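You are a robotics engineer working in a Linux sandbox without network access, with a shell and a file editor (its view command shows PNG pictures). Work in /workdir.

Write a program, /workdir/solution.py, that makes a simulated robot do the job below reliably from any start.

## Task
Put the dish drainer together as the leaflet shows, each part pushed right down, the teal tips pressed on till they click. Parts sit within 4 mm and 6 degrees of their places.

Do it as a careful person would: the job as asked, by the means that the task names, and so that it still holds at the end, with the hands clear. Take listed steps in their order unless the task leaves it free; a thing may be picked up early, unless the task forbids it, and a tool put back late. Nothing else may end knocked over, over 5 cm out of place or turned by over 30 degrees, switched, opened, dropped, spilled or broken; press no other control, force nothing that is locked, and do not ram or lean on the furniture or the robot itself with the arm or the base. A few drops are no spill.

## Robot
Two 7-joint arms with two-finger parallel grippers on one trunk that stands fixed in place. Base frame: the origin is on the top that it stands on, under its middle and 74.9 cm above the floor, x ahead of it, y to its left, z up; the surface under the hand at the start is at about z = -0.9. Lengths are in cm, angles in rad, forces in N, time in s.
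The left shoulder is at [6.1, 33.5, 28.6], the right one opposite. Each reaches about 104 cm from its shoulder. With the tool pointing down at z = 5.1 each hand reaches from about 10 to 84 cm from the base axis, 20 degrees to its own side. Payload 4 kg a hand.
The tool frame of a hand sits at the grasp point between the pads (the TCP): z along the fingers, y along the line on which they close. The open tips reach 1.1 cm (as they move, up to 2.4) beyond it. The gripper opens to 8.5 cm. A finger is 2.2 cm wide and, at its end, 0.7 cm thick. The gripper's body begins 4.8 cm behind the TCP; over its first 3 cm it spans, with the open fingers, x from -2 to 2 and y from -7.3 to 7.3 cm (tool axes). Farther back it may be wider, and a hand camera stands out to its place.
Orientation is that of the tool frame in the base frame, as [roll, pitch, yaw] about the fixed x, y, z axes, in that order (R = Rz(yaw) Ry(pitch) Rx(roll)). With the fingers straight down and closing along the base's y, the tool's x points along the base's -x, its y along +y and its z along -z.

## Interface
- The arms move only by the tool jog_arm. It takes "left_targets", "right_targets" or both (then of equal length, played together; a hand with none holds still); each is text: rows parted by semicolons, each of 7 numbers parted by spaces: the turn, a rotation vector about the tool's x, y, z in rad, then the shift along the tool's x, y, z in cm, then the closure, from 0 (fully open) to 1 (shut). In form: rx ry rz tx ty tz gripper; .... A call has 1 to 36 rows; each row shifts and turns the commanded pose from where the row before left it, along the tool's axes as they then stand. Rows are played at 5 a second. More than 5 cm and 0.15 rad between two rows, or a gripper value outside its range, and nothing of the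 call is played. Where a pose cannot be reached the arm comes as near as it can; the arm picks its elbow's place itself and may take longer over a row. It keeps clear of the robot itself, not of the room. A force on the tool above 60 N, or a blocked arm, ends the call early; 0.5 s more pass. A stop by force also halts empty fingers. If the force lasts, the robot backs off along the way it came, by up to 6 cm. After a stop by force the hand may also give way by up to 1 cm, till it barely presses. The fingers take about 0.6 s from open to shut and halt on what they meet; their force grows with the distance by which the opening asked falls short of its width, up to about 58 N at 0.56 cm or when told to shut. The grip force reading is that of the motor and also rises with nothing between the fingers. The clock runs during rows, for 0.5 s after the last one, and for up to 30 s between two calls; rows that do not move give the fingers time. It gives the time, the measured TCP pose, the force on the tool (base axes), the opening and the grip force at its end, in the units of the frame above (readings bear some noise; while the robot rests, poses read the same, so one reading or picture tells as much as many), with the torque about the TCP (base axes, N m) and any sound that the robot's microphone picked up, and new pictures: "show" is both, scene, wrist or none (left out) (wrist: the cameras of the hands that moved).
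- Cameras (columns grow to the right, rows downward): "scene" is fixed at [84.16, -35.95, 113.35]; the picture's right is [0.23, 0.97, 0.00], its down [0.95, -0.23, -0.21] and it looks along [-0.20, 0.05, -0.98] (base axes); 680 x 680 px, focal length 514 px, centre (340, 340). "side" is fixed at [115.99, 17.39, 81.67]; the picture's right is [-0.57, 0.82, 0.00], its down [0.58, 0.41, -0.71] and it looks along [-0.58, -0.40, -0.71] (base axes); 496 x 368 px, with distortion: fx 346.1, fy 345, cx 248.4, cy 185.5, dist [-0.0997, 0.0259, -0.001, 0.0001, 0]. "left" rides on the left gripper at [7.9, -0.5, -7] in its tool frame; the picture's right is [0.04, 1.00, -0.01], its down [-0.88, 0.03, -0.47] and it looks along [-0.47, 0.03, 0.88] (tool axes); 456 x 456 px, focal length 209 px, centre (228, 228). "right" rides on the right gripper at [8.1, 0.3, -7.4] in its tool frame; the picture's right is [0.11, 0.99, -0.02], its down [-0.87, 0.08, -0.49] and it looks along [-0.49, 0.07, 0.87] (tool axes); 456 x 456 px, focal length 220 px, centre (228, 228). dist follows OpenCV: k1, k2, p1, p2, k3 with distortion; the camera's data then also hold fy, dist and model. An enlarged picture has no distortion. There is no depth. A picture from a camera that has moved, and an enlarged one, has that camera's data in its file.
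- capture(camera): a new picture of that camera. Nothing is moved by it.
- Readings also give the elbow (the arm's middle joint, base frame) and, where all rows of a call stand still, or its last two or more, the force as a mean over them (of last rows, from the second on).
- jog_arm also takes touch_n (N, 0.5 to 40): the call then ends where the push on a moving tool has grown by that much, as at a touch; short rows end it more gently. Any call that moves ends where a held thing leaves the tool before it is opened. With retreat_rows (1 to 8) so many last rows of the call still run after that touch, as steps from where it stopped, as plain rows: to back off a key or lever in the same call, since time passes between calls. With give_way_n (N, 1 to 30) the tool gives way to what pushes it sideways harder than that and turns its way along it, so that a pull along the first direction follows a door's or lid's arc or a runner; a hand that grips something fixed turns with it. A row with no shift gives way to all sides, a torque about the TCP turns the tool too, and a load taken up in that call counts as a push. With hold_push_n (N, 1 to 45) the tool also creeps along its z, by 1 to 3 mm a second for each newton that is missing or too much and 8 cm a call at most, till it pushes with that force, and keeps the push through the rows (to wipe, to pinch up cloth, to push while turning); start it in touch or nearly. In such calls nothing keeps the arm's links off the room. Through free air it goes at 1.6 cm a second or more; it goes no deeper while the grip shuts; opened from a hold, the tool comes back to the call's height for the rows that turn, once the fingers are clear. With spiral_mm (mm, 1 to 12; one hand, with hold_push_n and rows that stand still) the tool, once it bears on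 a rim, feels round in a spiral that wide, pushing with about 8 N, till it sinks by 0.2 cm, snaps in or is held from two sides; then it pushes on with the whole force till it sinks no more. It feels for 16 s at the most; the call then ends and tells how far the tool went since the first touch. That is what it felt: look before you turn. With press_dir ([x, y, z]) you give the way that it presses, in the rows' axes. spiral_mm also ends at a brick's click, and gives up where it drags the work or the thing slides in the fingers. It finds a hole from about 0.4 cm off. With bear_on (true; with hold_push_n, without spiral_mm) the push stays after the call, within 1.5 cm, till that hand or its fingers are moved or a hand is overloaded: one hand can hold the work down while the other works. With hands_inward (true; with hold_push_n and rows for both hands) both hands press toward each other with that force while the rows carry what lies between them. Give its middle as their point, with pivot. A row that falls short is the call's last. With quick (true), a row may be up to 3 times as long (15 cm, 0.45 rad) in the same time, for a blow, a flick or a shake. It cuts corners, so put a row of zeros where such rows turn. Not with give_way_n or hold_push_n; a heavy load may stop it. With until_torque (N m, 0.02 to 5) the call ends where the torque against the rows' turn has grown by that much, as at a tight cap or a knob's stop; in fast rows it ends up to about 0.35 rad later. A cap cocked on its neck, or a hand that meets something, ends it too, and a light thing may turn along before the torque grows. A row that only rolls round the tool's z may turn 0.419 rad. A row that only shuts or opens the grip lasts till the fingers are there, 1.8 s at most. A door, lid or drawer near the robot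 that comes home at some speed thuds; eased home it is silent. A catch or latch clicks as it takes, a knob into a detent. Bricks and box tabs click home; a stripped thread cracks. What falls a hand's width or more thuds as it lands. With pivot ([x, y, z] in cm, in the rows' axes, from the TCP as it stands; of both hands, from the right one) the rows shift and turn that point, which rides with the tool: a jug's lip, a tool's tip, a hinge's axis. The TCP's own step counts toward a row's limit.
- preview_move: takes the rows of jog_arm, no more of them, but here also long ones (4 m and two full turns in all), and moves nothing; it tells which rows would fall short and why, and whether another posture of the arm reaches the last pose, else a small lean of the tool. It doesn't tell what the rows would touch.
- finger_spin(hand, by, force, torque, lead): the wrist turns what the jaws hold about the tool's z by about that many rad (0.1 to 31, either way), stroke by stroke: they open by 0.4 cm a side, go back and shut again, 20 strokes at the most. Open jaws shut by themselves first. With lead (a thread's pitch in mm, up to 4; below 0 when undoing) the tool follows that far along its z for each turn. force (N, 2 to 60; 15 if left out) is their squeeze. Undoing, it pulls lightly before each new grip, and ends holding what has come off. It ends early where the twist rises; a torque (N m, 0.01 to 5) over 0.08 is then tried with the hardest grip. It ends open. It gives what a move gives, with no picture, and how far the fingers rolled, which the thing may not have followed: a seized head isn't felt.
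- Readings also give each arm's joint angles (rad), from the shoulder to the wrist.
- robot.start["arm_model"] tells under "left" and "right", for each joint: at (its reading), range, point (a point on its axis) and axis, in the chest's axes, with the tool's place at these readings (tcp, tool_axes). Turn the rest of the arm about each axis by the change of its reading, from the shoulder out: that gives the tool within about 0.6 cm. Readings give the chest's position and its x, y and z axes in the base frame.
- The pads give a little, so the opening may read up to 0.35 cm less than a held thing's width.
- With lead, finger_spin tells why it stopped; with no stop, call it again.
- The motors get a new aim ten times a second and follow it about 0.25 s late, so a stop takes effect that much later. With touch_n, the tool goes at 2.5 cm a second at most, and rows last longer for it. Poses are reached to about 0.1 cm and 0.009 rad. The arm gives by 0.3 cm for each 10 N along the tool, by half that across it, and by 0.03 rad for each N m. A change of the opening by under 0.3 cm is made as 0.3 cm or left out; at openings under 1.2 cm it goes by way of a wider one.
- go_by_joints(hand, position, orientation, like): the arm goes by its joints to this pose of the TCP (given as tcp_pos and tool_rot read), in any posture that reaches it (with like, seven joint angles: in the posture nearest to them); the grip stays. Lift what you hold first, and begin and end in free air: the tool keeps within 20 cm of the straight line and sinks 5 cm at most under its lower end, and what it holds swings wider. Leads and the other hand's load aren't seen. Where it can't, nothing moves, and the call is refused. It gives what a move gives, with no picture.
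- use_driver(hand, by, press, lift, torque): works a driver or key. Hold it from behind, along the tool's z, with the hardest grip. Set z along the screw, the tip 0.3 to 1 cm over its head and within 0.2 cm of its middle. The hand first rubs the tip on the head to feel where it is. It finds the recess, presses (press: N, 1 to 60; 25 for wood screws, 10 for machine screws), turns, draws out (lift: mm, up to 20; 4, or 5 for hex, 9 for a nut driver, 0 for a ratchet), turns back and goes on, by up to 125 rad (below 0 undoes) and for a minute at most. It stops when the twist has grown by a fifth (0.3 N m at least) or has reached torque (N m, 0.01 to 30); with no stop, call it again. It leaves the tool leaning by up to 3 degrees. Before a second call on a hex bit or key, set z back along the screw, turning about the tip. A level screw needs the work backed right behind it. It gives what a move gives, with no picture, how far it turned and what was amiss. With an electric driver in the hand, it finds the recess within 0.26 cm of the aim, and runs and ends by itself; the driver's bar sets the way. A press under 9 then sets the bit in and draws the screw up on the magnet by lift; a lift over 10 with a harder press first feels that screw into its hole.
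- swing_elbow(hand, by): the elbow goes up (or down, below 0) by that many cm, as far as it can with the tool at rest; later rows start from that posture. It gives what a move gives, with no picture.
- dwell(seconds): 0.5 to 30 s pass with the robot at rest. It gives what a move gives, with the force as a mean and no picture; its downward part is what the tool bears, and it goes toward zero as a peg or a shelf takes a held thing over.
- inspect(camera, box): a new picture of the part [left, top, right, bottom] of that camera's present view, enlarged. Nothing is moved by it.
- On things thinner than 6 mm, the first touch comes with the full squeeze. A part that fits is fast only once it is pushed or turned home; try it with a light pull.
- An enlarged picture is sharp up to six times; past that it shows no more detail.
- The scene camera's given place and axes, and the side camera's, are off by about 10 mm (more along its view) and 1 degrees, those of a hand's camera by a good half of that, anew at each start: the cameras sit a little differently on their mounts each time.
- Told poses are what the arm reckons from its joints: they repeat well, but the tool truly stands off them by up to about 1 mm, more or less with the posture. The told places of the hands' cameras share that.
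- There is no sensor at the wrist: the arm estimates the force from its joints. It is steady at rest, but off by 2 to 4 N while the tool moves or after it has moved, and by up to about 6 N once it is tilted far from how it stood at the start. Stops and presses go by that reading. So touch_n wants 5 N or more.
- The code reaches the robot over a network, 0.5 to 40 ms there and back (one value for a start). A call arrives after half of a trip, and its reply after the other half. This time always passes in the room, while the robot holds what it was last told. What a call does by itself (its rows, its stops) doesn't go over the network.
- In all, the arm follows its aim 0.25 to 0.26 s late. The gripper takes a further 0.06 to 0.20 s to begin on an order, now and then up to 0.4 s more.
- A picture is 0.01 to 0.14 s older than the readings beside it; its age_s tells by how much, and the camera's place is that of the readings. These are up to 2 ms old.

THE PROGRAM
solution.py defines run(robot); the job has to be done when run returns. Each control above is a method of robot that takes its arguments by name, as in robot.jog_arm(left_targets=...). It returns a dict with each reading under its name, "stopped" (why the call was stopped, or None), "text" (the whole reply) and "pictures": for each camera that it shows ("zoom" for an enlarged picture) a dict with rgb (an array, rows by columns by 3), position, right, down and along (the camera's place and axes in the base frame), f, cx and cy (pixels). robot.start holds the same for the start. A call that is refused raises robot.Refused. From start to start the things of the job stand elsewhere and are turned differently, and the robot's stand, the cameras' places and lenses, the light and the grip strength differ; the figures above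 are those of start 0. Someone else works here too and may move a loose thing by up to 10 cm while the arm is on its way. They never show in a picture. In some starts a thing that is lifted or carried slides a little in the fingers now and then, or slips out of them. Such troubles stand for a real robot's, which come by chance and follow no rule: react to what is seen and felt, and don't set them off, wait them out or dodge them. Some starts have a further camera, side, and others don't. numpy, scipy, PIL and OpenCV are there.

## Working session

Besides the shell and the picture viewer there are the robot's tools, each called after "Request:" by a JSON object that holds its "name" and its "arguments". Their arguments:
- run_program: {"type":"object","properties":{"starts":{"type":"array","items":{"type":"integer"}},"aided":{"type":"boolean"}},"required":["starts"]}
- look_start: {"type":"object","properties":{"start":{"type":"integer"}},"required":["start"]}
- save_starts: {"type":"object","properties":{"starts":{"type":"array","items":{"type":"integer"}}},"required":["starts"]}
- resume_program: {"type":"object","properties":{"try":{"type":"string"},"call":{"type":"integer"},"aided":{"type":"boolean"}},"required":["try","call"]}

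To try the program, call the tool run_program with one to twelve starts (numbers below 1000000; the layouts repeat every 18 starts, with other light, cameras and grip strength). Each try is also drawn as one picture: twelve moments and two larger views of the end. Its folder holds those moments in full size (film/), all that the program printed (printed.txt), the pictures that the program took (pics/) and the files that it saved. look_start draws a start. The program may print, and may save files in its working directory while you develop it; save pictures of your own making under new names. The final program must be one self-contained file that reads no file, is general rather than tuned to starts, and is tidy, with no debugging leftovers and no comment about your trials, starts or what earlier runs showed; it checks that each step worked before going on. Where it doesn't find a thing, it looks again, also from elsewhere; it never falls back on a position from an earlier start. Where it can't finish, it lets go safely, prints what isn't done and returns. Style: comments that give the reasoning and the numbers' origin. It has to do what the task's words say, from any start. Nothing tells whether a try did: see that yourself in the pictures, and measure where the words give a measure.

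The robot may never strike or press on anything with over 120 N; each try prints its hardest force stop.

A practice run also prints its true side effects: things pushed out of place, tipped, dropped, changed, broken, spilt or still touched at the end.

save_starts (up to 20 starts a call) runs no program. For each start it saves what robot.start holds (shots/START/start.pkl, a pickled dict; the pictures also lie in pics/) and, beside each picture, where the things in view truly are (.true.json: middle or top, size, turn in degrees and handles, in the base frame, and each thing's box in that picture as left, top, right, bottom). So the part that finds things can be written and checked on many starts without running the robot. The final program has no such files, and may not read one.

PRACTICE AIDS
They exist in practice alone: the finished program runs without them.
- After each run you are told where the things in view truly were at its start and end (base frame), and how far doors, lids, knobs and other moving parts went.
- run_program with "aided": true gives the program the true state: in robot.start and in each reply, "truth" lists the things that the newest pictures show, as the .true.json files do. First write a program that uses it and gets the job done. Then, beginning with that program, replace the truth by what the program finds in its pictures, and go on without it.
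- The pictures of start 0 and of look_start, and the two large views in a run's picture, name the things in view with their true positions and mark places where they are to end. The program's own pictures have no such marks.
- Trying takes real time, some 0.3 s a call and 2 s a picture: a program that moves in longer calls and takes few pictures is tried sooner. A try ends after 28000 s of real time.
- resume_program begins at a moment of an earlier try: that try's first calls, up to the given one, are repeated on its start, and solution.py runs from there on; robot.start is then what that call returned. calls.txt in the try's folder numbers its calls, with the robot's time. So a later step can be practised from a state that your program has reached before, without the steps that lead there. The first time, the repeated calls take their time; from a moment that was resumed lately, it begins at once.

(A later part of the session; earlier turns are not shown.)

View /tmp/m.png

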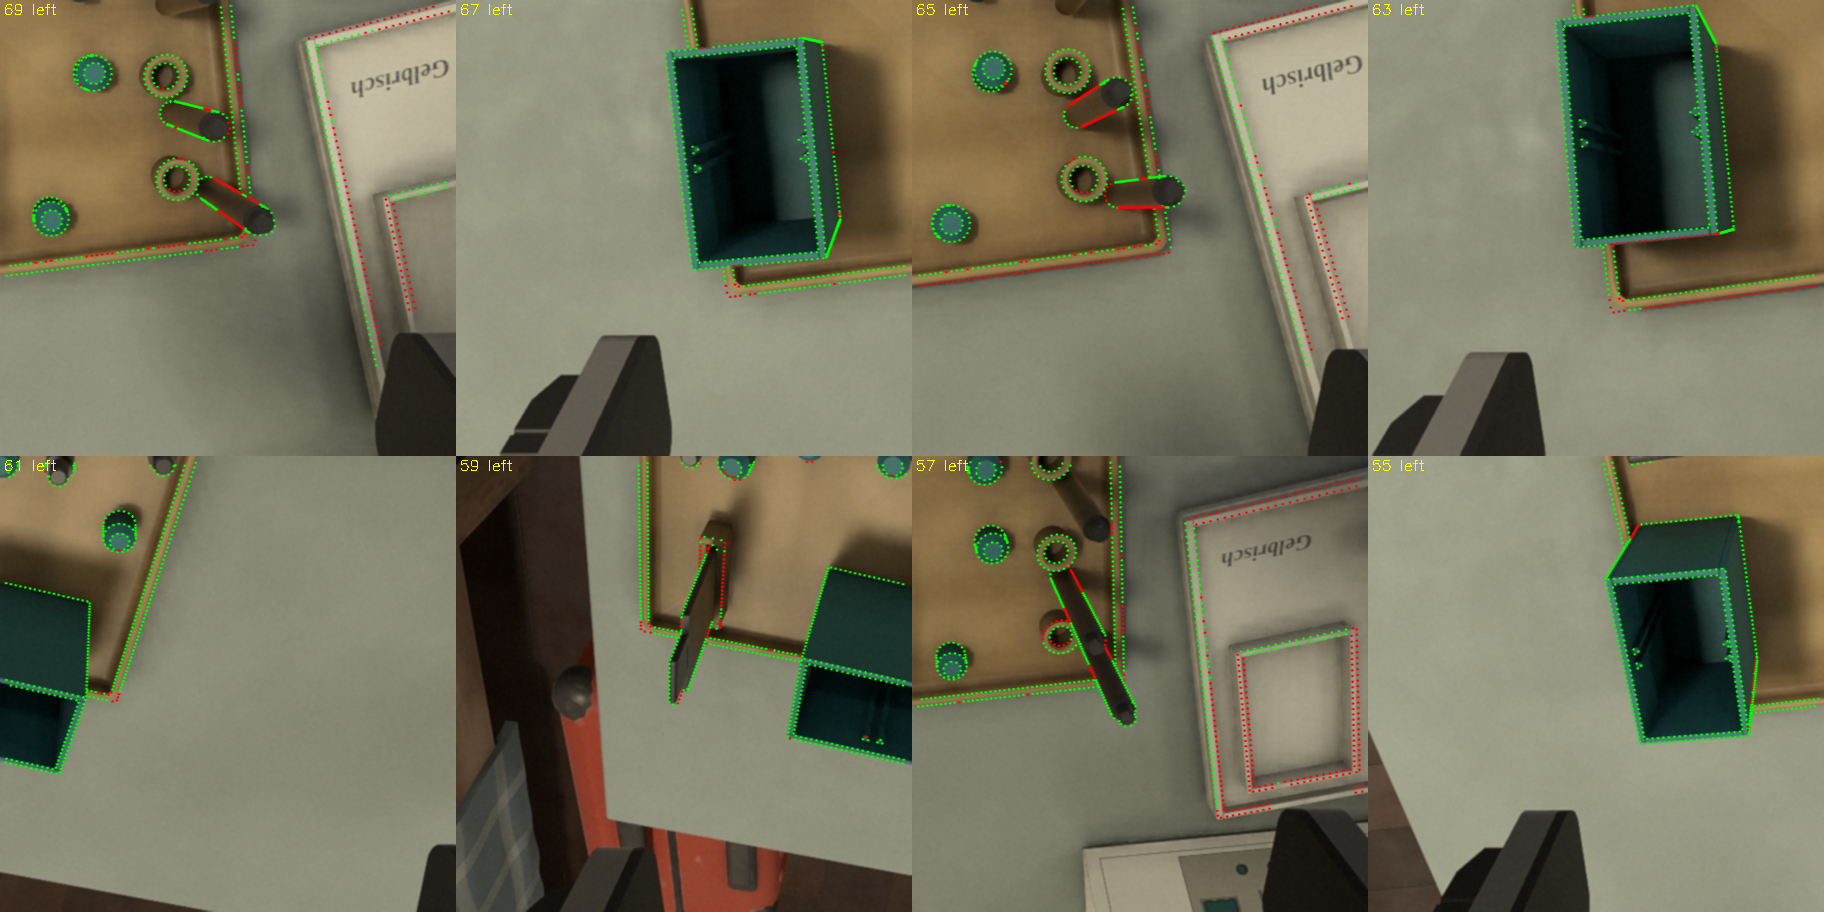

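```bash
cd /workdir && wc -l src/* dev/*.py dev/*.sh && cat src/i_job.py
```

```text
   203 src/a_geometry.py
   129 src/b_models.py
   136 src/c_views.py
   206 src/d_scene.py
   159 src/e_search.py
   299 src/f_robot.py
   304 src/g_survey.py
   275 src/h_plan.py
   425 src/i_job.py
     7 dev/a.py
    25 dev/common.py
    78 dev/dims.py
    45 dev/dims2.py
     8 dev/ed.py
    74 dev/hooks.py
    12 dev/mont.py
    30 dev/off.py
    17 dev/sum.py
    18 dev/t1.py
    19 dev/t10.py
    19 dev/t2.py
    21 dev/t3.py
    17 dev/t4.py
    17 dev/t5.py
    27 dev/t6.py
    28 dev/t7.py
    14 dev/t8.py
    17 dev/t9.py
    30 dev/t_ik.py
    25 dev/x1.py
    18 dev/x2.py
    45 dev/x3.py
    39 dev/x4.py
    62 dev/xlib.py
     6 dev/build.sh
     2 dev/show.sh
  2856 total


# --------------------------------------------------------------------------
# The job.
# --------------------------------------------------------------------------

# Pushes grow stage by stage (N). Push fits take up to 36 N, but the pads may slip from
# about 30 N on, so the hardest stages are left to pressing on a part's top.
PUSHES = (12, 20, 26, 31, 37, 44)
FIRM, GRIPPED = 20, 31      # the least push for every part, and the most through the pads
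HOVER = 0.7                 # the gap at which a held part is lined up with its place
NEAR = 4.5                  # the last look at a part is taken this far before the grasp
ATTEMPTS = 10               # for each place; a fallen part may take three


class Job:
    def __init__(self, robot):
        self.scene = Scene()
        self.rig = Rig(robot, self.scene)
        self.survey, self.planner = Survey(self.rig), Planner(self.rig)
        self.places = leaflet()
        self.worker = None      # the arm that is at work while the other watches
        self.held = None        # the plan by which a part is being held
        self.doubt = None       # a spot where things are not as they were believed to be

    # ---- The course of the job

    def assemble(self):
        """Fill the places in their order, until a last look finds every part at home."""
        self.survey.begin()
        for _ in range(3):
            for place in self.places:
                self.fill(place)
            self.look_over()
            if all(place.part for place in self.places):
                return

    def fill(self, place):
        for _ in range(ATTEMPTS):
            if place.part:
                return
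            try:
                self.attempt(place)
            except Trouble as trouble:
                print(f"Trying anew, as {trouble}.")
                D("TROUBLE", trouble)
        if not place.part:
            raise Trouble(f"a {place.kind} could not be fitted")

    def attempt(self, place):
        """Do the next thing that brings a part nearer to its place."""
        scene, retry = self.scene, self.held
        self.recover()
        started = [part for part in scene.loose(place.kind) if place.holds(scene, part.frame)]
        if started and not self.held and not place.tamped:
            place.tamped = True     # if that does not help, the part is taken out again
            self.tamp(started[0], place)
            return self.check(started[0], place, 0.35)
        if not self.held:
            plan = self.choose(place, started or scene.loose(place.kind))
            self.take(plan, place)
            if not place.holds(scene, plan.goal):
                return self.set_down(plan.goal @ plan.put)
        part, place.tamped = self.held.part, False
        try:
            home = self.insert(place)
        except Trouble:
            if self.held is retry and self.holding():   # it failed twice in this grasp
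                self.put_aside()
            raise
        self.let_go()
        return self.check(part, place, 0.2 if home else -1)

    def holding(self):
        """Whether the fingers still have something between them; the thinnest wall is 0.28 cm."""
        return self.held is not None and self.held.arm.opening > 0.15

    def recover(self):
        """Lift the hands clear after a mishap, and find out anew where things are."""
        if self.held and not self.holding():
            D("  DROPPED at", self.held.arm.tool[:3, 3])
            self.doubt = (self.rig.frame_of(self.held.part) @ self.scene.middle(self.held.part.kind))[:3, 3]
            self.scene.things.remove(self.held.part)
            self.held = None
        for arm in self.rig.arms.values():
            self.lift(arm)
        if self.doubt is not None:
            spot, self.doubt, self.worker = self.doubt, None, None
            self.survey.recount(spot)
            D("  missing", {kind: self.survey.missing(kind) for kind in KIT if self.survey.missing(kind)})

    def look_over(self):
        """Look at the whole drainer from several sides, and reopen any place whose part is not at home."""
        scene, self.worker = self.scene, None
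        arm = min(self.rig.arms.values(), key=lambda arm: length(scene.base.frame[:3, 3] - arm.shoulder))
        points = self.points(scene.base, *(place.part for place in self.places))
        views = self.survey.views_from(arm, SEARCH_STATIONS, points, 0.06)
        self.survey.follow_base(views)
        for place in self.places[::-1]:
            part = place.part
            share, aside, high = self.seating(part, place, views)
            if share < FOUND or aside > 0.35 or abs(high) > 0.35:
                print(f"A {part.kind} is not at home.")
                D("  FINAL", part.kind, share, aside, high)
                part.place = place.part = None
                self.doubt = part.frame[:3, 3]

    def finish(self):
        """Put down what is held, take the hands away, and tell what is left to do."""
        steps = [self.put_aside] * self.holding()
        for arm in self.rig.arms.values():
            steps += [functools.partial(self.lift, arm)] * bool(self.scene.things)
            steps += [functools.partial(self.survey.park, arm)]
        for step in steps:
            try:
                step()
            except Trouble as trouble:
                print(f"While clearing up, {trouble}.")
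        left = collections.Counter(place.kind for place in self.places if not place.part)
        print("Not fitted: " + ", ".join(f"{count} x {kind}" for kind, count in left.items()) if left
              else "The dish drainer is put together.")

    # ---- Getting about

    def points(self, *things):
        return np.concatenate([self.scene.shape(thing, self.rig.frame_of(thing)).corners() for thing in things])

    def load(self, arm):
        return self.held.part if self.held and self.held.arm is arm else None

    def lift(self, arm):
        """Go straight up till hand and load are clear, slowly at first to leave a socket."""
        rise = (self.planner.lifted(arm.aim, self.load(arm)) - arm.aim)[2, 3]
        if rise > 0.5:
            arm.move(raised(arm.aim, min(rise, 2.5)), pace=0.8)
        if rise > 2.5:
            arm.move(arm.within_reach(raised(arm.aim, rise - 2.5)), pace=2.5)

    def carry(self, arm, tool):
        """Take the load, just clear of everything, to above a tool pose."""
        self.lift(arm)
        path = arm.path([raised(tool, (arm.aim - tool)[2, 3])], pace=3)
        arm.move(*(arm.within_reach(self.planner.lifted(step, self.load(arm))) for step in path), pace=3.5, rest=1)

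    def engage(self, plan, place):
        """Make a plan's arm the worker, and send the other to where it can watch the place."""
        watcher = self.rig.other(plan.arm)
        if plan.arm is not self.worker:
            self.survey.park(watcher)
            self.survey.park(plan.arm)
            self.worker = plan.arm
        lookout = self.survey.home(watcher)
        if self.held or place.holds(self.scene, plan.goal):
            above = raised(place.frame(self.scene), place.depth * self.scene.scale + HOVER)
            tools = [self.planner.lifted(self.rig.frame_of(plan.part) @ plan.pick), above @ plan.put]
            lookout = self.planner.lookout(watcher, plan.part, above, tools)
        if length((lookout - watcher.aim)[:3, 3]) > 1:
            watcher.travel(lookout, OVER_LEAFLET, opening=WIDE)

    def reach_for(self, arm, tool, opening):
        """Bring the empty hand to above a pose; from afar, over the leaflet."""
        above = arm.within_reach(self.planner.lifted(tool))
        arm.travel(above, OVER_LEAFLET if arm.aim[2, 3] > OVER_LEAFLET - 3 else above[2, 3], opening=opening)

    # ---- Taking a part

    def choose(self, place, parts):
        """Plan to take one of the parts to its place or, if none can be held for that, to a free spot first."""
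        goal = place.frame(self.scene)
        plan = self.planner.plan(parts, goal)
        for part in parts if not plan else []:
            self.worker = None
            for arm in sorted(self.rig.arms.values(), key=lambda arm: length(part.frame[:3, 3] - arm.shoulder)):
                plan = plan or self.planner.relay(part, goal, self.survey.free_spot(arm))
            D("  RELAY", plan is not None)
        if not plan:
            self.doubt = (parts[0] if parts else self.scene.base).frame[:3, 3]
            raise Trouble(f"no {place.kind} was found that can be taken")
        D("=== PLAN", self.places.index(place), plan.part.kind, plan.arm.side, "cost %.1f" % plan.cost, "at", plan.part.frame[:3, 3], "lean %.2f %.2f" % tuple(np.arccos(np.clip([-(plan.part.frame @ plan.pick)[2, 2], -(plan.goal @ plan.put)[2, 2]], -1, 1))), "open %.1f" % plan.opening, plan.grasp.contact)
        return plan

    def take(self, plan, place):
        """Look at a part from above and again from close by, since it may be moved meanwhile, and grip it."""
        scene, arm, part = self.scene, plan.arm, plan.part
        self.engage(plan, place)
        self.doubt = (part.frame @ scene.middle(part.kind))[:3, 3]
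        self.planner.shunned.append(part.frame @ plan.pick)     # until it has worked
        self.reach_for(arm, part.frame @ plan.pick @ pose((0, 0, -NEAR)), WIDE)
        views = self.rig.look(arm.side, self.points(part), 2)
        self.verify(part, views, views)
        if not self.survey.fresh:
            self.verify_neighbours(part, arm)
        self.survey.fresh = False
        near = part.frame @ plan.pick @ pose((0, 0, -NEAR))
        arm.move(arm.within_reach(self.planner.lifted(near)), opening=plan.opening, rest=2)
        if arm.lower(near) < 0.4:
            latest = self.rig.look(arm.side, self.points(part), 2)
            self.verify(part, latest + views, latest)
        tool = part.frame @ plan.pick
        if length((arm.tool - near)[:3, 3]) > 0.5 or arm.lower(tool, -tool[:3, 2]) > 0.3:
            raise Trouble(f"the hand met something on its way down to the {part.kind}")
        if has_fallen(part.frame):      # every tenth of a millimetre counts here, so feel for the floor
            arm.lower(raised(tool, -0.35), pace=0.15)
        else:
            arm.settle(tool)
        arm.grip(0)
        D("gripped", arm.opening, "of %.2f" % plan.grasp.width, arm.reading("force"), (inverse(tool) @ arm.tool)[:3, 3])
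        if abs(arm.opening - plan.grasp.width) > 0.25:
            arm.grip(plan.opening)
            arm.move(near, pace=1)
            raise Trouble(f"the fingers missed the {part.kind}")
        # The fingers draw the part onto their middle; along the pads it stays where it was.
        part.frame = pose((inverse(arm.tool) @ tool)[:3, 3] * [1, 0, 1]) @ inverse(plan.pick)
        part.hand, self.held, self.doubt = arm.side, plan, None
        self.planner.shunned.pop()

    def verify(self, part, views, latest):
        """Refine a loose part's pose; one view tells little along its line of sight, so it may only move a little."""
        before = part.frame
        self.scene.fit({part: settling(part, 0.03, 0.003, 0.002, 0.01)}, views, [0.4] + FROM_NEAR)
        share, count = self.scene.match(part, latest)
        D("pre-grasp", round(share, 2), count, (part.frame - before)[:3, 3], turn_of(part.frame @ inverse(before)))
        if count >= 15 and share < FOUND or length(((part.frame - before) @ self.scene.middle(part.kind))[:3, 3]) > 0.7:
            raise Trouble(f"the {part.kind} is no longer where it was")

    def verify_neighbours(self, part, arm):
        scene = self.scene
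        around = [other for other in scene.loose() if other is not part and length((other.frame - part.frame)[:2, 3]) < 14]
        views = self.rig.look(arm.side, self.points(*around), 2) if around else []
        for other in around:
            before = other.frame
            share, count = scene.fit({other: settling(other, 0.03)}, views, [0.4] + FROM_NEAR[:2])[other]
            other.frame = before
            if count >= 40 and share < 0.4:
                raise Trouble(f"a {other.kind} near the {part.kind} has been moved")

    # ---- Fitting a held part

    def insert(self, place):
        """Put the held part into its place and push. Returns whether that seemed to take it home."""
        scene, plan = self.scene, self.held
        arm, height = plan.arm, place.depth * scene.scale + HOVER
        if arm is not self.worker:
            self.engage(plan, place)
        for _ in range(3):      # the base may be moved while the arm is on its way
            home = place.frame(scene)
            self.carry(arm, home @ plan.put)
            self.watch_base(arm)
            if length((place.frame(scene) - home)[:3, 3]) < 1:
                break
        self.sight(place)
        for aside in [(0, 0), (0, 0), (0.15, 0), (-0.15, 0), (0, 0.12), (0, -0.12)]:
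            for _ in range(3):
                arm.move(raised(self.home_tool(place), height), pace=1.5, rest=1)
                self.sight(place)
                if length((self.home_tool(place) - arm.tool)[:2, 3]) < 0.25:
                    break
            home = pose((*aside, 0)) @ self.home_tool(place)
            arm.move(raised(home, height))
            clicks = self.rig.clicks
            short = self.press(arm, home, place, GRIPPED)
            # A tip rests on its peg until it clicks; the other parts have to be well past their mouths.
            if place.kind == "tip" or short < height - HOVER - 0.5:
                return place.kind != "tip" or self.rig.clicks > clicks
            D("  RETRY")
            arm.move(raised(home, height), pace=0.5)
        raise Trouble(f"the {place.kind} does not go in")

    def watch_base(self, arm):
        """Follow the base with both cameras; if it is not at its place, over their whole fields."""
        cameras = [self.rig.other(arm).side, arm.side]
        for order, points in ((cameras, self.points(self.scene.base)), (cameras, None), (cameras[::-1], None)):
            finest = None if points is not None else 0.13
            if self.survey.follow_base([view for camera in order for view in self.rig.look(camera, points, 3, finest)]):
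                return
        self.doubt = self.scene.base.frame[:3, 3]
        raise Trouble("the base is no longer where it was")

    def home_tool(self, place):
        """The tool pose that has the held part at home."""
        part = self.held.part
        return place.frame(self.scene, self.rig.frame_of(part)) @ inverse(part.frame)

    def sight(self, place):
        """Measure the part in the hand and its place in the same two pictures, so that most errors cancel."""
        scene, arm, part, host = self.scene, self.held.arm, self.held.part, place.host(self.scene)
        points = np.r_[self.points(part), [raised(place.frame(scene), place.depth - 2)[:3, 3]]]
        views = [view for camera in (arm.side, self.rig.other(arm).side) for view in self.rig.look(camera, points, 3)]
        contact, believed = pose(self.held.grasp.contact), part.frame

        def play(slide, swivel):    # between flat pads a part can only slide and swivel
            return np.array([slide, 0.03, slide, 0.02, swivel, 0.01]), inverse(part.frame) @ contact

        def fit_all(reaches, hunt=()):
            free = {host: leeway(0.2, 0.05, 0.02, 0.02), scene.base: leeway(0.3, 0.05, 1e-4, 0.01), part: play(0.2, 0.06)}
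            return scene.fit(free, views, reaches, sway=0.1, hunt=hunt)

        result = fit_all([0.4] + FROM_NEAR, [part])
        # It may have slid by more than a fit can follow. So it is tried all over the pads, and
        # another pose wins if it shows clearly more edges.
        fits = [(evidence(*result[part]) + 3, part.frame)]
        for x, z, swivel in itertools.product((-1, 0, 1), (-1.6, -0.8, 0, 0.8), (-0.17, 0.17)):
            part.frame = about(contact, pose((x, 0, z), (0, swivel, 0))) @ believed
            fits.append((evidence(*scene.fit({part: play(0.35, 0.12)}, views, [0.2], hunt=[part])[part]), part.frame))
        part.frame = max(fits, key=lambda fit: fit[0])[1]
        if part.frame is not fits[0][1]:
            D("  SLID", result[part], fits[0][0], max(fit[0] for fit in fits))
            result = fit_all(FROM_NEAR)
        D("  sight", arm.opening, *["%s %.2f/%d" % (t.kind, *result[t]) for t in result], (inverse(contact) @ part.frame @ inverse(believed) @ contact)[:3, 3].round(2), turn_of(part.frame @ inverse(believed)))
        if result[host][0] < FOUND:
            self.doubt = host.frame[:3, 3]
            raise Trouble(f"the {host.kind} is not seen where it was")
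        if result[part][0] < FOUND:
            part.frame = believed
            raise Trouble(f"the {part.kind} is not seen in the hand")

    def press(self, arm, home, place, most):
        """Come down to a touch and push ever harder, till a click or till the part is home.

        Returns how far the tool stays above the home pose.
        """
        clicks = self.rig.clicks
        short = arm.lower(raised(home, -1.5), pace=0.3) - 1.5
        slipping = min(short, 0) - 0.5
        D("  touch %.2f" % short, (arm.tool - home)[:3, 3], arm.reading("force"))
        for force in (force for force in PUSHES if force <= most):
            before = np.inf
            while slipping < short < before - 0.25 and not (place.kind == "tip" and self.rig.clicks > clicks):
                arm.bear(force)
                before, short = short, (arm.tool - home)[2, 3]
                D("  push", force, (arm.tool - home)[:3, 3], arm.reading("force"), arm.opening)
            if place.kind != "tip" and self.held and force >= FIRM and short < 0.3:
                break
        if arm.push:
            arm.bear(0)
        if self.held and not self.holding():
            raise Trouble(f"the {place.kind} has left the fingers")
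        return short

    def let_go(self):
        """Open the fingers a little and draw them back along themselves."""
        arm, part = self.held.arm, self.held.part
        part.frame, part.hand = self.rig.frame_of(part), None
        arm.grip(max(self.held.grasp.width, arm.opening) + LET_GO)
        self.held, self.doubt = None, part.frame[:3, 3]     # until it has been seen there
        arm.move(arm.aim @ pose((0, 0, -3.5)), pace=1)
        arm.move(arm.within_reach(raised(self.planner.lifted(arm.aim), 2.5)), pace=3)
        arm.grip(WIDE)

    def tamp(self, part, place):
        """Press a part that stands in its place, but not fully home, on its top with the finger tips."""
        scene = self.scene
        opening = 4.6 * scene.scale if part.kind == "holder" else 0     # one finger on each long wall
        top = pointing_down((0, 0, HEIGHT[part.kind] * scene.scale + finger_reach(opening) + 0.3), np.pi / 2)
        plan = self.planner.plan([part], place.frame(scene), ways=[Grasp(0, top, UP, opening)])
        D("=== TAMP", self.places.index(place), part.kind, plan and plan.arm.side)
        if not plan:
            raise Trouble(f"the top of the {part.kind} cannot be reached")
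        self.engage(plan, place)
        self.reach_for(plan.arm, plan.goal @ plan.put, WIDE)
        self.check(part, place, -1)
        home = raised(place.frame(scene) @ plan.put, -0.3)
        plan.arm.move(self.planner.lifted(home), opening=opening, rest=4)
        self.press(plan.arm, home, place, max(PUSHES))
        plan.arm.move(raised(self.planner.lifted(home), 2.5), pace=2)
        plan.arm.grip(WIDE)

    def seating(self, part, place, views):
        """Fit a part in its place. Returns the share of its edges, and how far aside and how high it is."""
        scene = self.scene
        scene.fit({place.host(scene): leeway(0.1, 0.05, 0.01, 0.02), scene.base: leeway(0.3, 0.05, 1e-4, 0.01),
                   part: leeway(0.05, 0.3, 0.002 if part.kind == "tip" else 0.01, 0.01)},
                  views, [0.4] + FROM_NEAR, sway=0.1, hunt=[part])
        top = np.array([0, 0, HEIGHT[part.kind] * scene.scale])
        off = apply(inverse(place.frame(scene, part.frame)) @ part.frame, top) - top
        share, count = scene.match(part, views)
        D("  CHECK %.2f" % share, count, off, "tilt %.3f" % tilt_of(part.frame), part.kind, "base", scene.base.frame[:3, 3])
        return share, length(off[:2]), off[2]

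    def check(self, part, place, allowed):
        """See that a part stands in its place, and count it as fitted if it is no higher than allowed."""
        scene = self.scene
        high = np.clip((part.frame - place.frame(scene))[2, 3], 0, place.depth)
        self.watch_base(self.worker)
        part.frame = raised(place.frame(scene, part.frame), high)
        views = [view for arm in (self.worker, self.rig.other(self.worker))
                 for view in self.rig.look(arm.side, self.points(part), 3)]
        share, aside, high = self.seating(part, place, views)
        if share < FOUND or not place.holds(scene, part.frame):
            self.doubt = part.frame[:3, 3]
            raise Trouble(f"the {part.kind} does not stand in its place")
        self.doubt = None
        if aside < 0.35 and high < allowed:
            part.place, place.part = place, part

    # ---- Putting a part down

    def set_down(self, tool):
        """Lower the held part onto the table, where the tool has about this pose, and let go."""
        arm = self.held.arm
        self.carry(arm, tool)
        short = arm.lower(raised(tool, 1))
        if short < 0.3:
            short = arm.lower(raised(tool, -1.5), pace=0.15) - 1.5
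        D("  set down", short)
        arm.move(raised(arm.aim, 0.2), pace=0.2)    # takes the touch's push off
        self.let_go()

    def put_aside(self):
        """Put the held part on a free spot just as it is held, to take it afresh or to give up."""
        plan, self.worker = self.held, None
        self.lift(plan.arm)
        spot = self.survey.free_spot(plan.arm)
        turn = pointing_down(spot, plan.arm.bearing(spot)) @ plan.part.frame
        self.set_down(plan.arm.within_reach(self.planner.resting(plan.part, spot, turn) @ inverse(plan.part.frame)))


def run(robot):
    job = Job(robot)
    try:
        job.assemble()
    except Trouble as trouble:
        print(f"Giving up, as {trouble}.")
    finally:
        job.finish()
```

```bash
cd /workdir && cat src/a_geometry.py src/b_models.py src/c_views.py
```

```text
import collections
import functools
import itertools

import cv2
import numpy as np
from scipy import ndimage
from scipy.spatial.transform import Rotation

# --------------------------------------------------------------------------
# Geometry. Lengths are in cm, angles in rad; a pose is a 4 x 4 matrix.
# --------------------------------------------------------------------------

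UP = np.array([0.0, 0.0, 1.0])


def pose(place=(0, 0, 0), turn=(0, 0, 0)):
    """A pose from a place and a rotation vector or matrix."""
    out = np.eye(4)
    turn = np.asarray(turn, float)
    out[:3, :3] = turn if turn.ndim == 2 else cv2.Rodrigues(turn)[0]
    out[:3, 3] = place
    return out


def turned(x=0.0, y=0.0, z=0.0):
    return pose(turn=(x, y, z))


def raised(frame, by):
    return pose((0, 0, by)) @ frame


def about(pivot, move):
    """A move that is given in the axes of a pivot pose."""
    return pivot @ move @ inverse(pivot)


def inverse(frame):
    return pose(-frame[:3, :3].T @ frame[:3, 3], frame[:3, :3].T)


def apply(frame, points):
    return np.asarray(points, float) @ frame[:3, :3].T + frame[:3, 3]


def turn_of(frame):
    return Rotation.from_matrix(frame[:3, :3]).as_rotvec()


def yaw_of(frame):
    return np.arctan2(frame[1, 0], frame[0, 0])


def tilt_of(frame):
    return np.arccos(np.clip(frame[2, 2], -1, 1))


def wrap(angle):
    return (angle + np.pi) % (2 * np.pi) - np.pi


def length(vectors):
    return np.linalg.norm(vectors, axis=-1)


def unit(vectors):
    return vectors / np.maximum(length(vectors), 1e-9)[..., None]


# How a solid looks. A HOLE is only a dark disc in the solid listed before it;
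# a ROUGH solid hides and obstructs, but its edges are too inexact to be fitted.
LIGHT, WOOD, TEAL, BLACK, HOLE, ROUGH = range(6)
TYPICAL_RGB = np.array([(200, 195, 190), (170, 115, 70), (35, 95, 85), (40, 40, 40), (20, 20, 20), (40, 40, 40)])


def box(low, high, look):
    low, high = np.array(low, float), np.array(high, float)
    return (low + high) / 2, np.eye(3), abs(high - low) / 2, False, look


def rod(start, end, radius, look, half_width=None):
    """A cylinder between two points; with half_width, a bar that wide in x."""
    start, end = np.array(start, float), np.array(end, float)
    z = unit(end - start)
    y = unit(np.cross(z, [1, 0, 0] if abs(z[0]) < 0.9 else [0, 1, 0]))
    half = np.array([half_width or radius, radius, length(end - start) / 2])
    return (start + end) / 2, np.array([np.cross(y, z), y, z]).T, half, half_width is None, look


class Shape:
    """A union of boxes and cylinders."""

    def __init__(self, centre, axes, half, is_round, look):
        self.centre, self.axes, self.half = centre, axes, half
        self.is_round, self.look = is_round, look

    @classmethod
    def of(cls, solids):
        return cls(*(np.array(column) for column in zip(*solids)))

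    @classmethod
    def joined(cls, shapes):
        return cls(*(np.concatenate([getattr(s, name) for s in shapes])
                     for name in ("centre", "axes", "half", "is_round", "look")))

    def __len__(self):
        return len(self.look)

    def at(self, frame, scale=1.0):
        return Shape(apply(frame, self.centre * scale), frame[:3, :3] @ self.axes,
                     self.half * scale, self.is_round, self.look)

    def distance(self, points):
        """Signed distance of each point from the shape."""
        local = (points[None] - self.centre[:, None]) @ self.axes
        over = abs(local) - self.half[:, None]
        r = self.is_round
        over[r, :, 0] = np.hypot(local[r, :, 0], local[r, :, 1]) - self.half[r, :1]
        over[r, :, 1] = -np.inf
        return (length(np.maximum(over, 0)) + np.minimum(over.max(-1), 0)).min(0)

    def corners(self):
        signs = np.array(list(itertools.product((-1, 1), repeat=3)))
        return (self.centre[:, None] + (signs * self.half[:, None]) @ self.axes.transpose(0, 2, 1)).reshape(-1, 3)

    def cast(self, eye, rays):
        """For unit rays from one eye: the first solid met (or -1) and how far off."""
        offset = self.centre - eye
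        near = (offset ** 2).sum(1)[:, None] - (offset @ rays.T) ** 2 < (self.half ** 2).sum(1)[:, None]
        solid, ray = np.nonzero(near & (self.look != HOLE)[:, None])
        start = -np.einsum("ni,nij->nj", offset, self.axes)[solid]
        way = np.einsum("ni,nij->nj", rays[ray], self.axes[solid]) + 1e-12
        half, r = self.half[solid], self.is_round[solid]
        enter = (-np.sign(way) * half - start) / way
        leave = (np.sign(way) * half - start) / way
        a = (way[r, :2] ** 2).sum(1)
        b = (way[r, :2] * start[r, :2]).sum(1)
        square = b * b - a * ((start[r, :2] ** 2).sum(1) - half[r, 0] ** 2)
        root = np.sign(square) * np.sqrt(abs(square))  # a miss gives an empty span
        enter[r, :2], leave[r, :2] = ((-b - root) / a)[:, None], ((-b + root) / a)[:, None]
        enter, leave = enter.max(1), leave.min(1)
        hit = (enter < leave) & (enter > 0.5)  # a camera does not see its own housing
        depth = np.full((len(self), len(rays)), np.inf)
        depth[solid[hit], ray[hit]] = enter[hit]
        return np.where(np.isfinite(depth.min(0)), depth.argmin(0), -1), depth.min(0)

    def outline(self, eye, step):
        """Points on the edges that face the eye, about step apart.

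        Returns for each: solid, place, tangent, the way off its face, and that face's normal.
        """
        rows = []
        for i, (centre, axes, half) in enumerate(zip(self.centre, self.axes, self.half)):
            edges = _rod_edges if self.is_round[i] else _box_edges
            for edge in edges((eye - centre) @ axes, half, step, self.look[i] == HOLE):
                place, *ways = (np.broadcast_to(v, edge[0].shape) @ axes.T for v in edge)
                rows.append((np.full(len(place), i), place + centre, *ways))
        return [np.concatenate(column) for column in zip(*rows)]

    def skin(self, step):
        """Balls (x, y, z, radius), about step apart, that stand for the shape's surface."""
        balls = []
        for i in np.nonzero(self.look != HOLE)[0]:
            half = self.half[i]
            radius = half[0] if self.is_round[i] else min(half.min(), step / 2)
            inner = np.maximum(half - radius, 0)
            grid = np.array(list(itertools.product(
                *(np.linspace(-h, h, 1 + int(np.ceil(2 * h / step))) for h in inner))))
            grid = grid[(abs(grid) >= inner - 1e-9).any(1)]
            balls.append(np.c_[grid @ self.axes[i].T + self.centre[i], np.full(len(grid), radius)])
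        return np.concatenate(balls)


def _spread(half, step):
    count = max(1, int(2 * half / step))
    return ((np.arange(count) + 0.5) / count * 2 - 1)[:, None] * half


def _box_edges(eye, half, step, _):
    axis = np.eye(3)
    for k, s, t in itertools.product(range(3), (-1, 1), (-1, 1)):
        first, second = s * axis[(k + 1) % 3], t * axis[(k + 2) % 3]
        for face, other in ((first, second), (second, first)):
            if eye @ face > half @ abs(face):
                yield (first + second) * half + _spread(half[k], step) * axis[k], axis[k], other, face


def _rod_edges(eye, half, step, rim_only):
    radius, count = half[0], max(8, int(2 * np.pi * half[0] / step))
    angle = np.arange(count) * 2 * np.pi / count
    radial = np.c_[np.cos(angle), np.sin(angle), np.zeros(count)]
    for cap in (UP,) if rim_only else (UP, -UP):
        if eye @ cap > half[2]:
            yield radial * radius + cap * half[2], np.cross(UP, radial), radial, cap
        elif not rim_only:
            front = radial[radial @ eye > radius]
            yield front * radius + cap * half[2], np.cross(UP, front), cap, front
    if length(eye[:2]) > radius and not rim_only:
        for side in (-1, 1):
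            a = np.arctan2(eye[1], eye[0]) + side * np.arccos(radius / length(eye[:2]))
            out = np.array([np.cos(a), np.sin(a), 0])
            yield out * radius + _spread(half[2], step) * UP, UP, out, out


# --------------------------------------------------------------------------
# The kit and the hand. The measures were taken from enlarged pictures and are
# given for a base 30 cm long; the whole kit shares one scale, found at run time.
# Each thing's origin is in the middle of its foot, with z up.
# --------------------------------------------------------------------------

FLOOR = 1.4                                         # the base's inner floor, which all parts stand on
HOOP_XS = [-12.8 + 2.8 * i for i in range(6)]       # its six pairs of hoop sockets
HOOP_Y, HOOP_SPAN, WIRE = 3.0, 4.0, 0.4             # their middle line, half span and the wire's radius
PEG_XS, PEG_Y = [-12.0 + 5.5 * i for i in range(4)], -6.6
SEAT_X, SEAT_Y = 10.0, 3.0                          # the frame that takes the holder
HOLDER_FLOOR, PEG_SHOULDER, TRAY_FLOOR = 0.3, 8.5, 0.5
HEIGHT = {"low hoop": 6.9, "tall hoop": 10.4, "holder": 8.5, "divider": 10.55, "peg": 9.35, "tip": 1.8}

KIT = {"holder": 1, "tall hoop": 3, "low hoop": 3, "divider": 1, "peg": 4, "tip": 4}    # most telling first
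TRAYS = ("hoop tray", "peg tray")
FLAT_KINDS = ("base", *TRAYS)
TEAL_KINDS = ("holder", "low hoop", "tip")
ROUND_KINDS = ("peg", "tip")


def _socket(x, y, foot, top, bore, outer, look):
    """A sleeve; its dark bore begins under a chamfer 1.2 mm deep."""
    return [rod((x, y, foot), (x, y, top), outer, look), rod((x, y, foot), (x, y, top - 0.12), bore, HOLE)]


def _walls(x, y, half_x, half_y, thick, foot, top, look):
    return [wall for s in (-1, 1) for wall in (
        box((x - half_x, y + s * half_y, foot), (x + half_x, y + s * (half_y - thick), top), look),
        box((x + s * half_x, y - half_y + thick, foot), (x + s * (half_x - thick), y + half_y - thick, top), look))]


def _base():
    solids = [box((-15, -10, 0), (15, 10, FLOOR), LIGHT)]
    solids += _walls(0, 0, 14.97, 9.97, 0.4, FLOOR, 1.87, LIGHT)
    solids += _walls(SEAT_X, SEAT_Y, 3.15, 4.85, 0.28, FLOOR, 2.56, LIGHT)
    for x, side in itertools.product(HOOP_XS, (-1, 1)):
        solids += _socket(x, HOOP_Y + side * HOOP_SPAN, FLOOR, 3.0, 0.42, 0.8, LIGHT)
    for x in PEG_XS:
        solids += _socket(x, PEG_Y, FLOOR, 3.2, 0.62, 1.0, LIGHT)
    return solids


def _tray():
    return [box((-10.4, -11.2, 0), (10.4, 11.2, TRAY_FLOOR), WOOD), *_walls(0, 0, 10.6, 11.37, 0.47, 0, 1.42, WOOD)]


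def _hoop_tray():
    return _tray() + [solid for x in (-6.22, 0, 6.22) for y in (-9.32, -1.32, 1.32, 9.32)
                      for solid in _socket(x, y, TRAY_FLOOR, 2.2, 0.4, 0.8, WOOD)]


def _peg_tray():
    stand = _walls(5.53, -7.0, 3.05, 0.67, 0.42, TRAY_FLOOR, 2.35, WOOD)
    return _tray() + stand + [solid for y in (-7.5, -2.5, 2.5, 7.5)
                              for solid in _socket(-7.03, y, TRAY_FLOOR, 2.15, 0.62, 1.02, WOOD)]


def _hoop(height, look):
    bend, angle = 1.6, np.linspace(0, np.pi / 2, 5)
    corner = np.c_[HOOP_SPAN - bend + bend * np.cos(angle), 0 * angle, height - WIRE - bend + bend * np.sin(angle)]
    line = np.r_[[[HOOP_SPAN, 0, 0]], corner, corner[::-1] * [-1, 1, 1], [[-HOOP_SPAN, 0, 0]]]
    return [rod(start, end, WIRE, look) for start, end in zip(line, line[1:])]


def _holder():
    ribs = [box((s * 2.52, t * 0.26, HOLDER_FLOOR), (s * 2.12, t * 0.53, 7.83), TEAL)
            for s in (-1, 1) for t in (-1, 1)]
    return (_walls(0, 0, 2.8, 4.5, 0.28, 0, HEIGHT["holder"], TEAL) + ribs
            + [box((-2.52, -4.22, 0), (2.52, 4.22, HOLDER_FLOOR), TEAL)])


SHAPES = {kind: Shape.of(solids) for kind, solids in {
    "base": _base(),
    "hoop tray": _hoop_tray(),
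    "peg tray": _peg_tray(),
    "low hoop": _hoop(HEIGHT["low hoop"], TEAL),
    "tall hoop": _hoop(HEIGHT["tall hoop"], BLACK),
    "holder": _holder(),
    "divider": [box((-2.45, -0.2, 0), (2.45, 0.2, 8.2), BLACK),
                box((-1.37, -0.2, 8.2), (1.37, 0.2, HEIGHT["divider"]), BLACK)],
    "peg": [rod((0, 0, 0), (0, 0, PEG_SHOULDER), 0.6, BLACK),
            rod((0, 0, PEG_SHOULDER), (0, 0, HEIGHT["peg"]), 0.39, BLACK)],
    "tip": [rod((0, 0, 0), (0, 0, 1.4), 0.85, TEAL), rod((0, 0, 0.85), (0, 0, 0.05), 0.45, HOLE),
            rod((0, 0, 1.4), (0, 0, HEIGHT["tip"]), 0.5, TEAL)],
    # The wide open finger tips in the tool frame: black rubber on a grey plate.
    "pads": [box((-1.1, s * inner, -2.64), (1.1, s * outer, 1.11), look)
             for s in (-1, 1) for inner, outer, look in ((4.265, 4.465, BLACK), (4.465, 5.0, LIGHT))],
}.items()}


def finger_reach(opening):
    """How far the finger tips stand beyond the TCP: they swing on links 5.75 cm long."""
    return np.sqrt(5.75 ** 2 - (opening / 2 - 0.57) ** 2) - 3.3


def hand_shape(opening, camera):
    """Gripper, cameras and wrist in the tool frame; camera is the hand camera's pose in it."""
    pad, tip = opening / 2, finger_reach(opening)
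    swing = np.arcsin(3.7 / 5.75) - np.arcsin((pad - 0.57) / 5.75)
    knuckle = np.array([0, pad + 0.75, tip - 4.45])
    outer = knuckle + [0, 1.8, -0.65]
    crank = apply(pose((0, 3.06, -8.35), (swing, 0, 0)), [0, 3.15, -0.41])
    solids = []
    for s in (np.array([1, 1, 1]), np.array([1, -1, 1])):
        solids += [box(s * [-1.1, pad, tip - 3.75], s * [1.1, pad + 0.8, tip], ROUGH),
                   box(s * [-0.8, pad + 0.5, tip - 4.4], s * [0.8, pad + 1.45, tip - 0.6], ROUGH),
                   rod(s * [0, 1.32, -7.75], s * (knuckle + [0, 0, 0.5]), 0.65, ROUGH, 1.95),
                   rod(s * knuckle, s * (outer + [0, 0.5, -0.2]), 0.65, ROUGH, 1.5),
                   rod(s * outer, s * (crank + 0.12 * (crank - outer)), 0.65, ROUGH, 1.6)]
    housing = apply(camera, [[0, 0, -0.2], [0, 0, -3.2]])
    return Shape.of(solids + [
        box((-1.6, -2.8, -8.5), (1.6, 2.8, -4.8), ROUGH),           # palm
        rod((0, 0, -8.3), (0, 0, -31), 3.9, ROUGH),                 # body and wrist
        rod(*housing, 1.6, ROUGH, 1.6),
        rod(housing[1], (3, 0, -11), 0.8, ROUGH),                   # the camera's bracket
        box((3, -4.8, -15.8), (8.2, 4.8, -12), ROUGH),              # sensor head above it
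        box((-5.7, -2.5, -10.5), (-3, 2.5, -6.4), ROUGH)])          # box on the far side


class Thing:
    """A part of the kit, the base or a tray, where it is believed to be."""

    def __init__(self, kind, frame):
        self.kind, self.frame = kind, frame
        self.hand = None    # while a hand holds it, frame is relative to that hand's tool
        self.place = None   # the Place it sits in, once it is fitted


# --------------------------------------------------------------------------
# Pictures, and fitting a shape to the edges in them.
# --------------------------------------------------------------------------

class View:
    """A picture with its camera.

    mounts maps each camera to the correction of its told pose. All views share it, so a
    better calibration also improves the pictures taken before.
    """

    def __init__(self, picture, camera, mounts, tools, robot):
        self.rgb = cv2.GaussianBlur(np.asarray(picture["rgb"], np.float32), (0, 0), 0.8)
        self.grain = np.median(abs(self.rgb[:, 3:] - self.rgb[:, :-3]))     # most of a picture is plain
        axes = np.array([picture["right"], picture["down"], picture["along"]], float).T
        self.told = pose(picture["position"], Rotation.from_matrix(axes).as_matrix())
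        self.f, self.middle = picture["f"], np.array([picture["cx"], picture["cy"]], float)
        self.camera, self.mounts = camera, mounts
        self.tools, self.robot = tools, robot   # the tools' poses and the robot's shape at that time
        self.station = None     # pictures taken from one spot share it, and a small shift of their own
        self.shift = np.eye(4)

    @property
    def frame(self):
        return self.told @ self.mounts[self.camera] @ self.shift

    @property
    def eye(self):
        return self.frame[:3, 3]

    def project(self, points):
        """Array coordinates (column, row) of points; a pixel's middle is at +0.5."""
        local = apply(inverse(self.frame), points)
        return local[..., :2] / np.maximum(local[..., 2:], 1e-3) * self.f + self.middle - 0.5

    def rays(self, pixels):
        flat = (pixels + 0.5 - self.middle) / self.f
        return unit(np.c_[flat, np.ones(len(flat))] @ self.frame[:3, :3].T)

    def pixel_at(self, points):
        """What a pixel spans at these points, in cm."""
        return np.median(length(points - self.eye)) / self.f

    def holds(self, pixels, margin=0):
        return ((pixels >= margin) & (pixels <= np.array(self.rgb.shape[1::-1]) - 1 - margin)).all(-1)

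    def sample(self, pixels):
        """The colours at a 2-D array of pixels."""
        return cv2.remap(self.rgb, pixels.astype(np.float32), None, cv2.INTER_LINEAR, borderMode=cv2.BORDER_REPLICATE)

    def log_rgb(self):
        """Log colours, in which shade is only an offset; NaN where the robot is in the way."""
        rows, columns = self.rgb.shape[:2]
        grid = (np.indices((60, 60)).reshape(2, -1).T[:, ::-1] + 0.5) * [columns / 60, rows / 60]
        hidden = (self.robot.cast(self.eye, self.rays(grid))[0] >= 0).reshape(60, 60)
        hidden = cv2.resize(ndimage.binary_dilation(hidden).astype(np.uint8), (columns, rows))
        return np.where(hidden[..., None], np.float32("nan"), np.log(self.rgb + 10))


def _edge_mixes():
    """For each pair of looks, the mix of colours in which they differ most, and which way."""
    change = np.log(TYPICAL_RGB[None] / TYPICAL_RGB[:, None]) - [0, 1e-3, 0]
    mix = np.eye(3)[abs(change).argmax(-1)]
    # Teal in shade is darker than black in the light, so these two are told apart by hue.
    mix[TEAL, BLACK] = mix[BLACK, TEAL] = (-1, 1, 0)
    return mix, np.sign((mix * change).sum(-1))


EDGE_MIX, EDGE_SIGN = _edge_mixes()


class Edges:
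    """The edges of a placed shape that should show from an eye, and where a view does show them."""

    def __init__(self, shape, others, eye, step, view=None):
        solid, place, tangent, off_face, normal = shape.outline(eye, step)
        keep = (shape.look[solid] != ROUGH) & (view.holds(view.project(place), 5) if view else True)
        solid, place, tangent, off_face, normal = (a[keep] for a in (solid, place, tangent, off_face, normal))
        out = unit(np.cross(tangent, place - eye))
        out *= np.sign((out * off_face).sum(1))[:, None]

        # A ray just inside an edge tells whether it is in sight, one just outside what lies behind it.
        scene = Shape.joined([shape, *others])
        inner, _ = scene.cast(eye, unit(place - 0.03 * out - eye))
        past = unit(place + 0.06 * out - eye)
        outer, depth = scene.cast(eye, past)
        look, behind = shape.look[solid], np.where(outer < 0, LIGHT, scene.look[outer])
        seen = inner == solid - (look == HOLE)
        drop = place[:, 2] - (eye[2] + np.minimum(depth, 1e4) * past[:, 2])
        free = (depth > length(place - eye) - 0.1) & (behind != ROUGH)
        # Within one colour only the rim of an upward face shows, as the light comes from above.
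        rim = (look == behind) & (normal[:, 2] > 0.99) & (drop > 0.02) & (look != BLACK)
        keep = seen & ((look == HOLE) | rim | (free & (look != behind) & (look != LIGHT)))

        self.mix, self.sign = EDGE_MIX[look[keep], behind[keep]], EDGE_SIGN[look[keep], behind[keep]]
        self.place, self.tangent, self.out = place[keep], tangent[keep], out[keep]
        self.faint = np.where(rim[keep], 0.04, 0.10)[:, None]   # the contrast that counts as half clear
        self.view, self.solid = view, solid[keep]

    def __len__(self):
        return len(self.place)

    def slope(self, frame):
        """How far each edge moves outward per unit shift along, and turn about, a frame's axes."""
        return np.c_[self.out @ frame[:3, :3], np.cross(self.place - frame[:3, 3], self.out) @ frame[:3, :3]]

    def scan(self, reach):
        """Contrast across each edge, out to reach cm either way. Returns offsets and contrasts."""
        view = self.view
        at = view.project(self.place)
        along = unit(view.project(self.place + 0.01 * self.tangent) - at)
        across = (view.project(self.place + 0.01 * self.out) - at) / 0.01
        across -= (across * along).sum(1)[:, None] * along
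        pitch = 0.7 / np.median(length(across))  # cm for 0.7 px
        count = int(reach / pitch) + 4
        offsets = np.arange(-count, count + 1) * pitch
        line = at[:, None] + offsets[:, None] * across[:, None]
        profile = sum(view.sample(line + k * along[:, None]) for k in (-2, 0, 2)) / 3
        profile = np.einsum("npc,nc->np", profile, self.mix)
        rise = (profile[:, 4:] - profile[:, :-4]) * self.sign[:, None] - view.grain
        # Contrast relative to the brightness nearby, so that shade and sun count alike.
        level = ndimage.maximum_filter1d(abs(profile), 15, axis=1)[:, 2:-2] + 15
        return offsets[2:-2], rise / level * view.holds(line[:, 2:-2], 2)

    def measure(self, reach):
        """How far out each edge truly lies (cm), and how clear it is (0 to 1)."""
        offsets, contrast = self.scan(reach)
        left, here, right = contrast[:, :-2], contrast[:, 1:-1], contrast[:, 2:]
        clear = np.where((here > left) & (here >= right) & (here > self.faint / 2), here / (abs(here) + self.faint), 0)
        best = (clear * np.exp(-(offsets[1:-1] / max(reach, offsets[-2])) ** 2)).argmax(1)
        left, here, right, clear = (a[np.arange(len(best)), best] for a in (left, here, right, clear))
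        between = 0.5 * (right - left) / np.maximum(2 * here - left - right, 1e-6)
        return offsets[1 + best] + np.clip(between, -1, 1) * (offsets[1] - offsets[0]), clear
```

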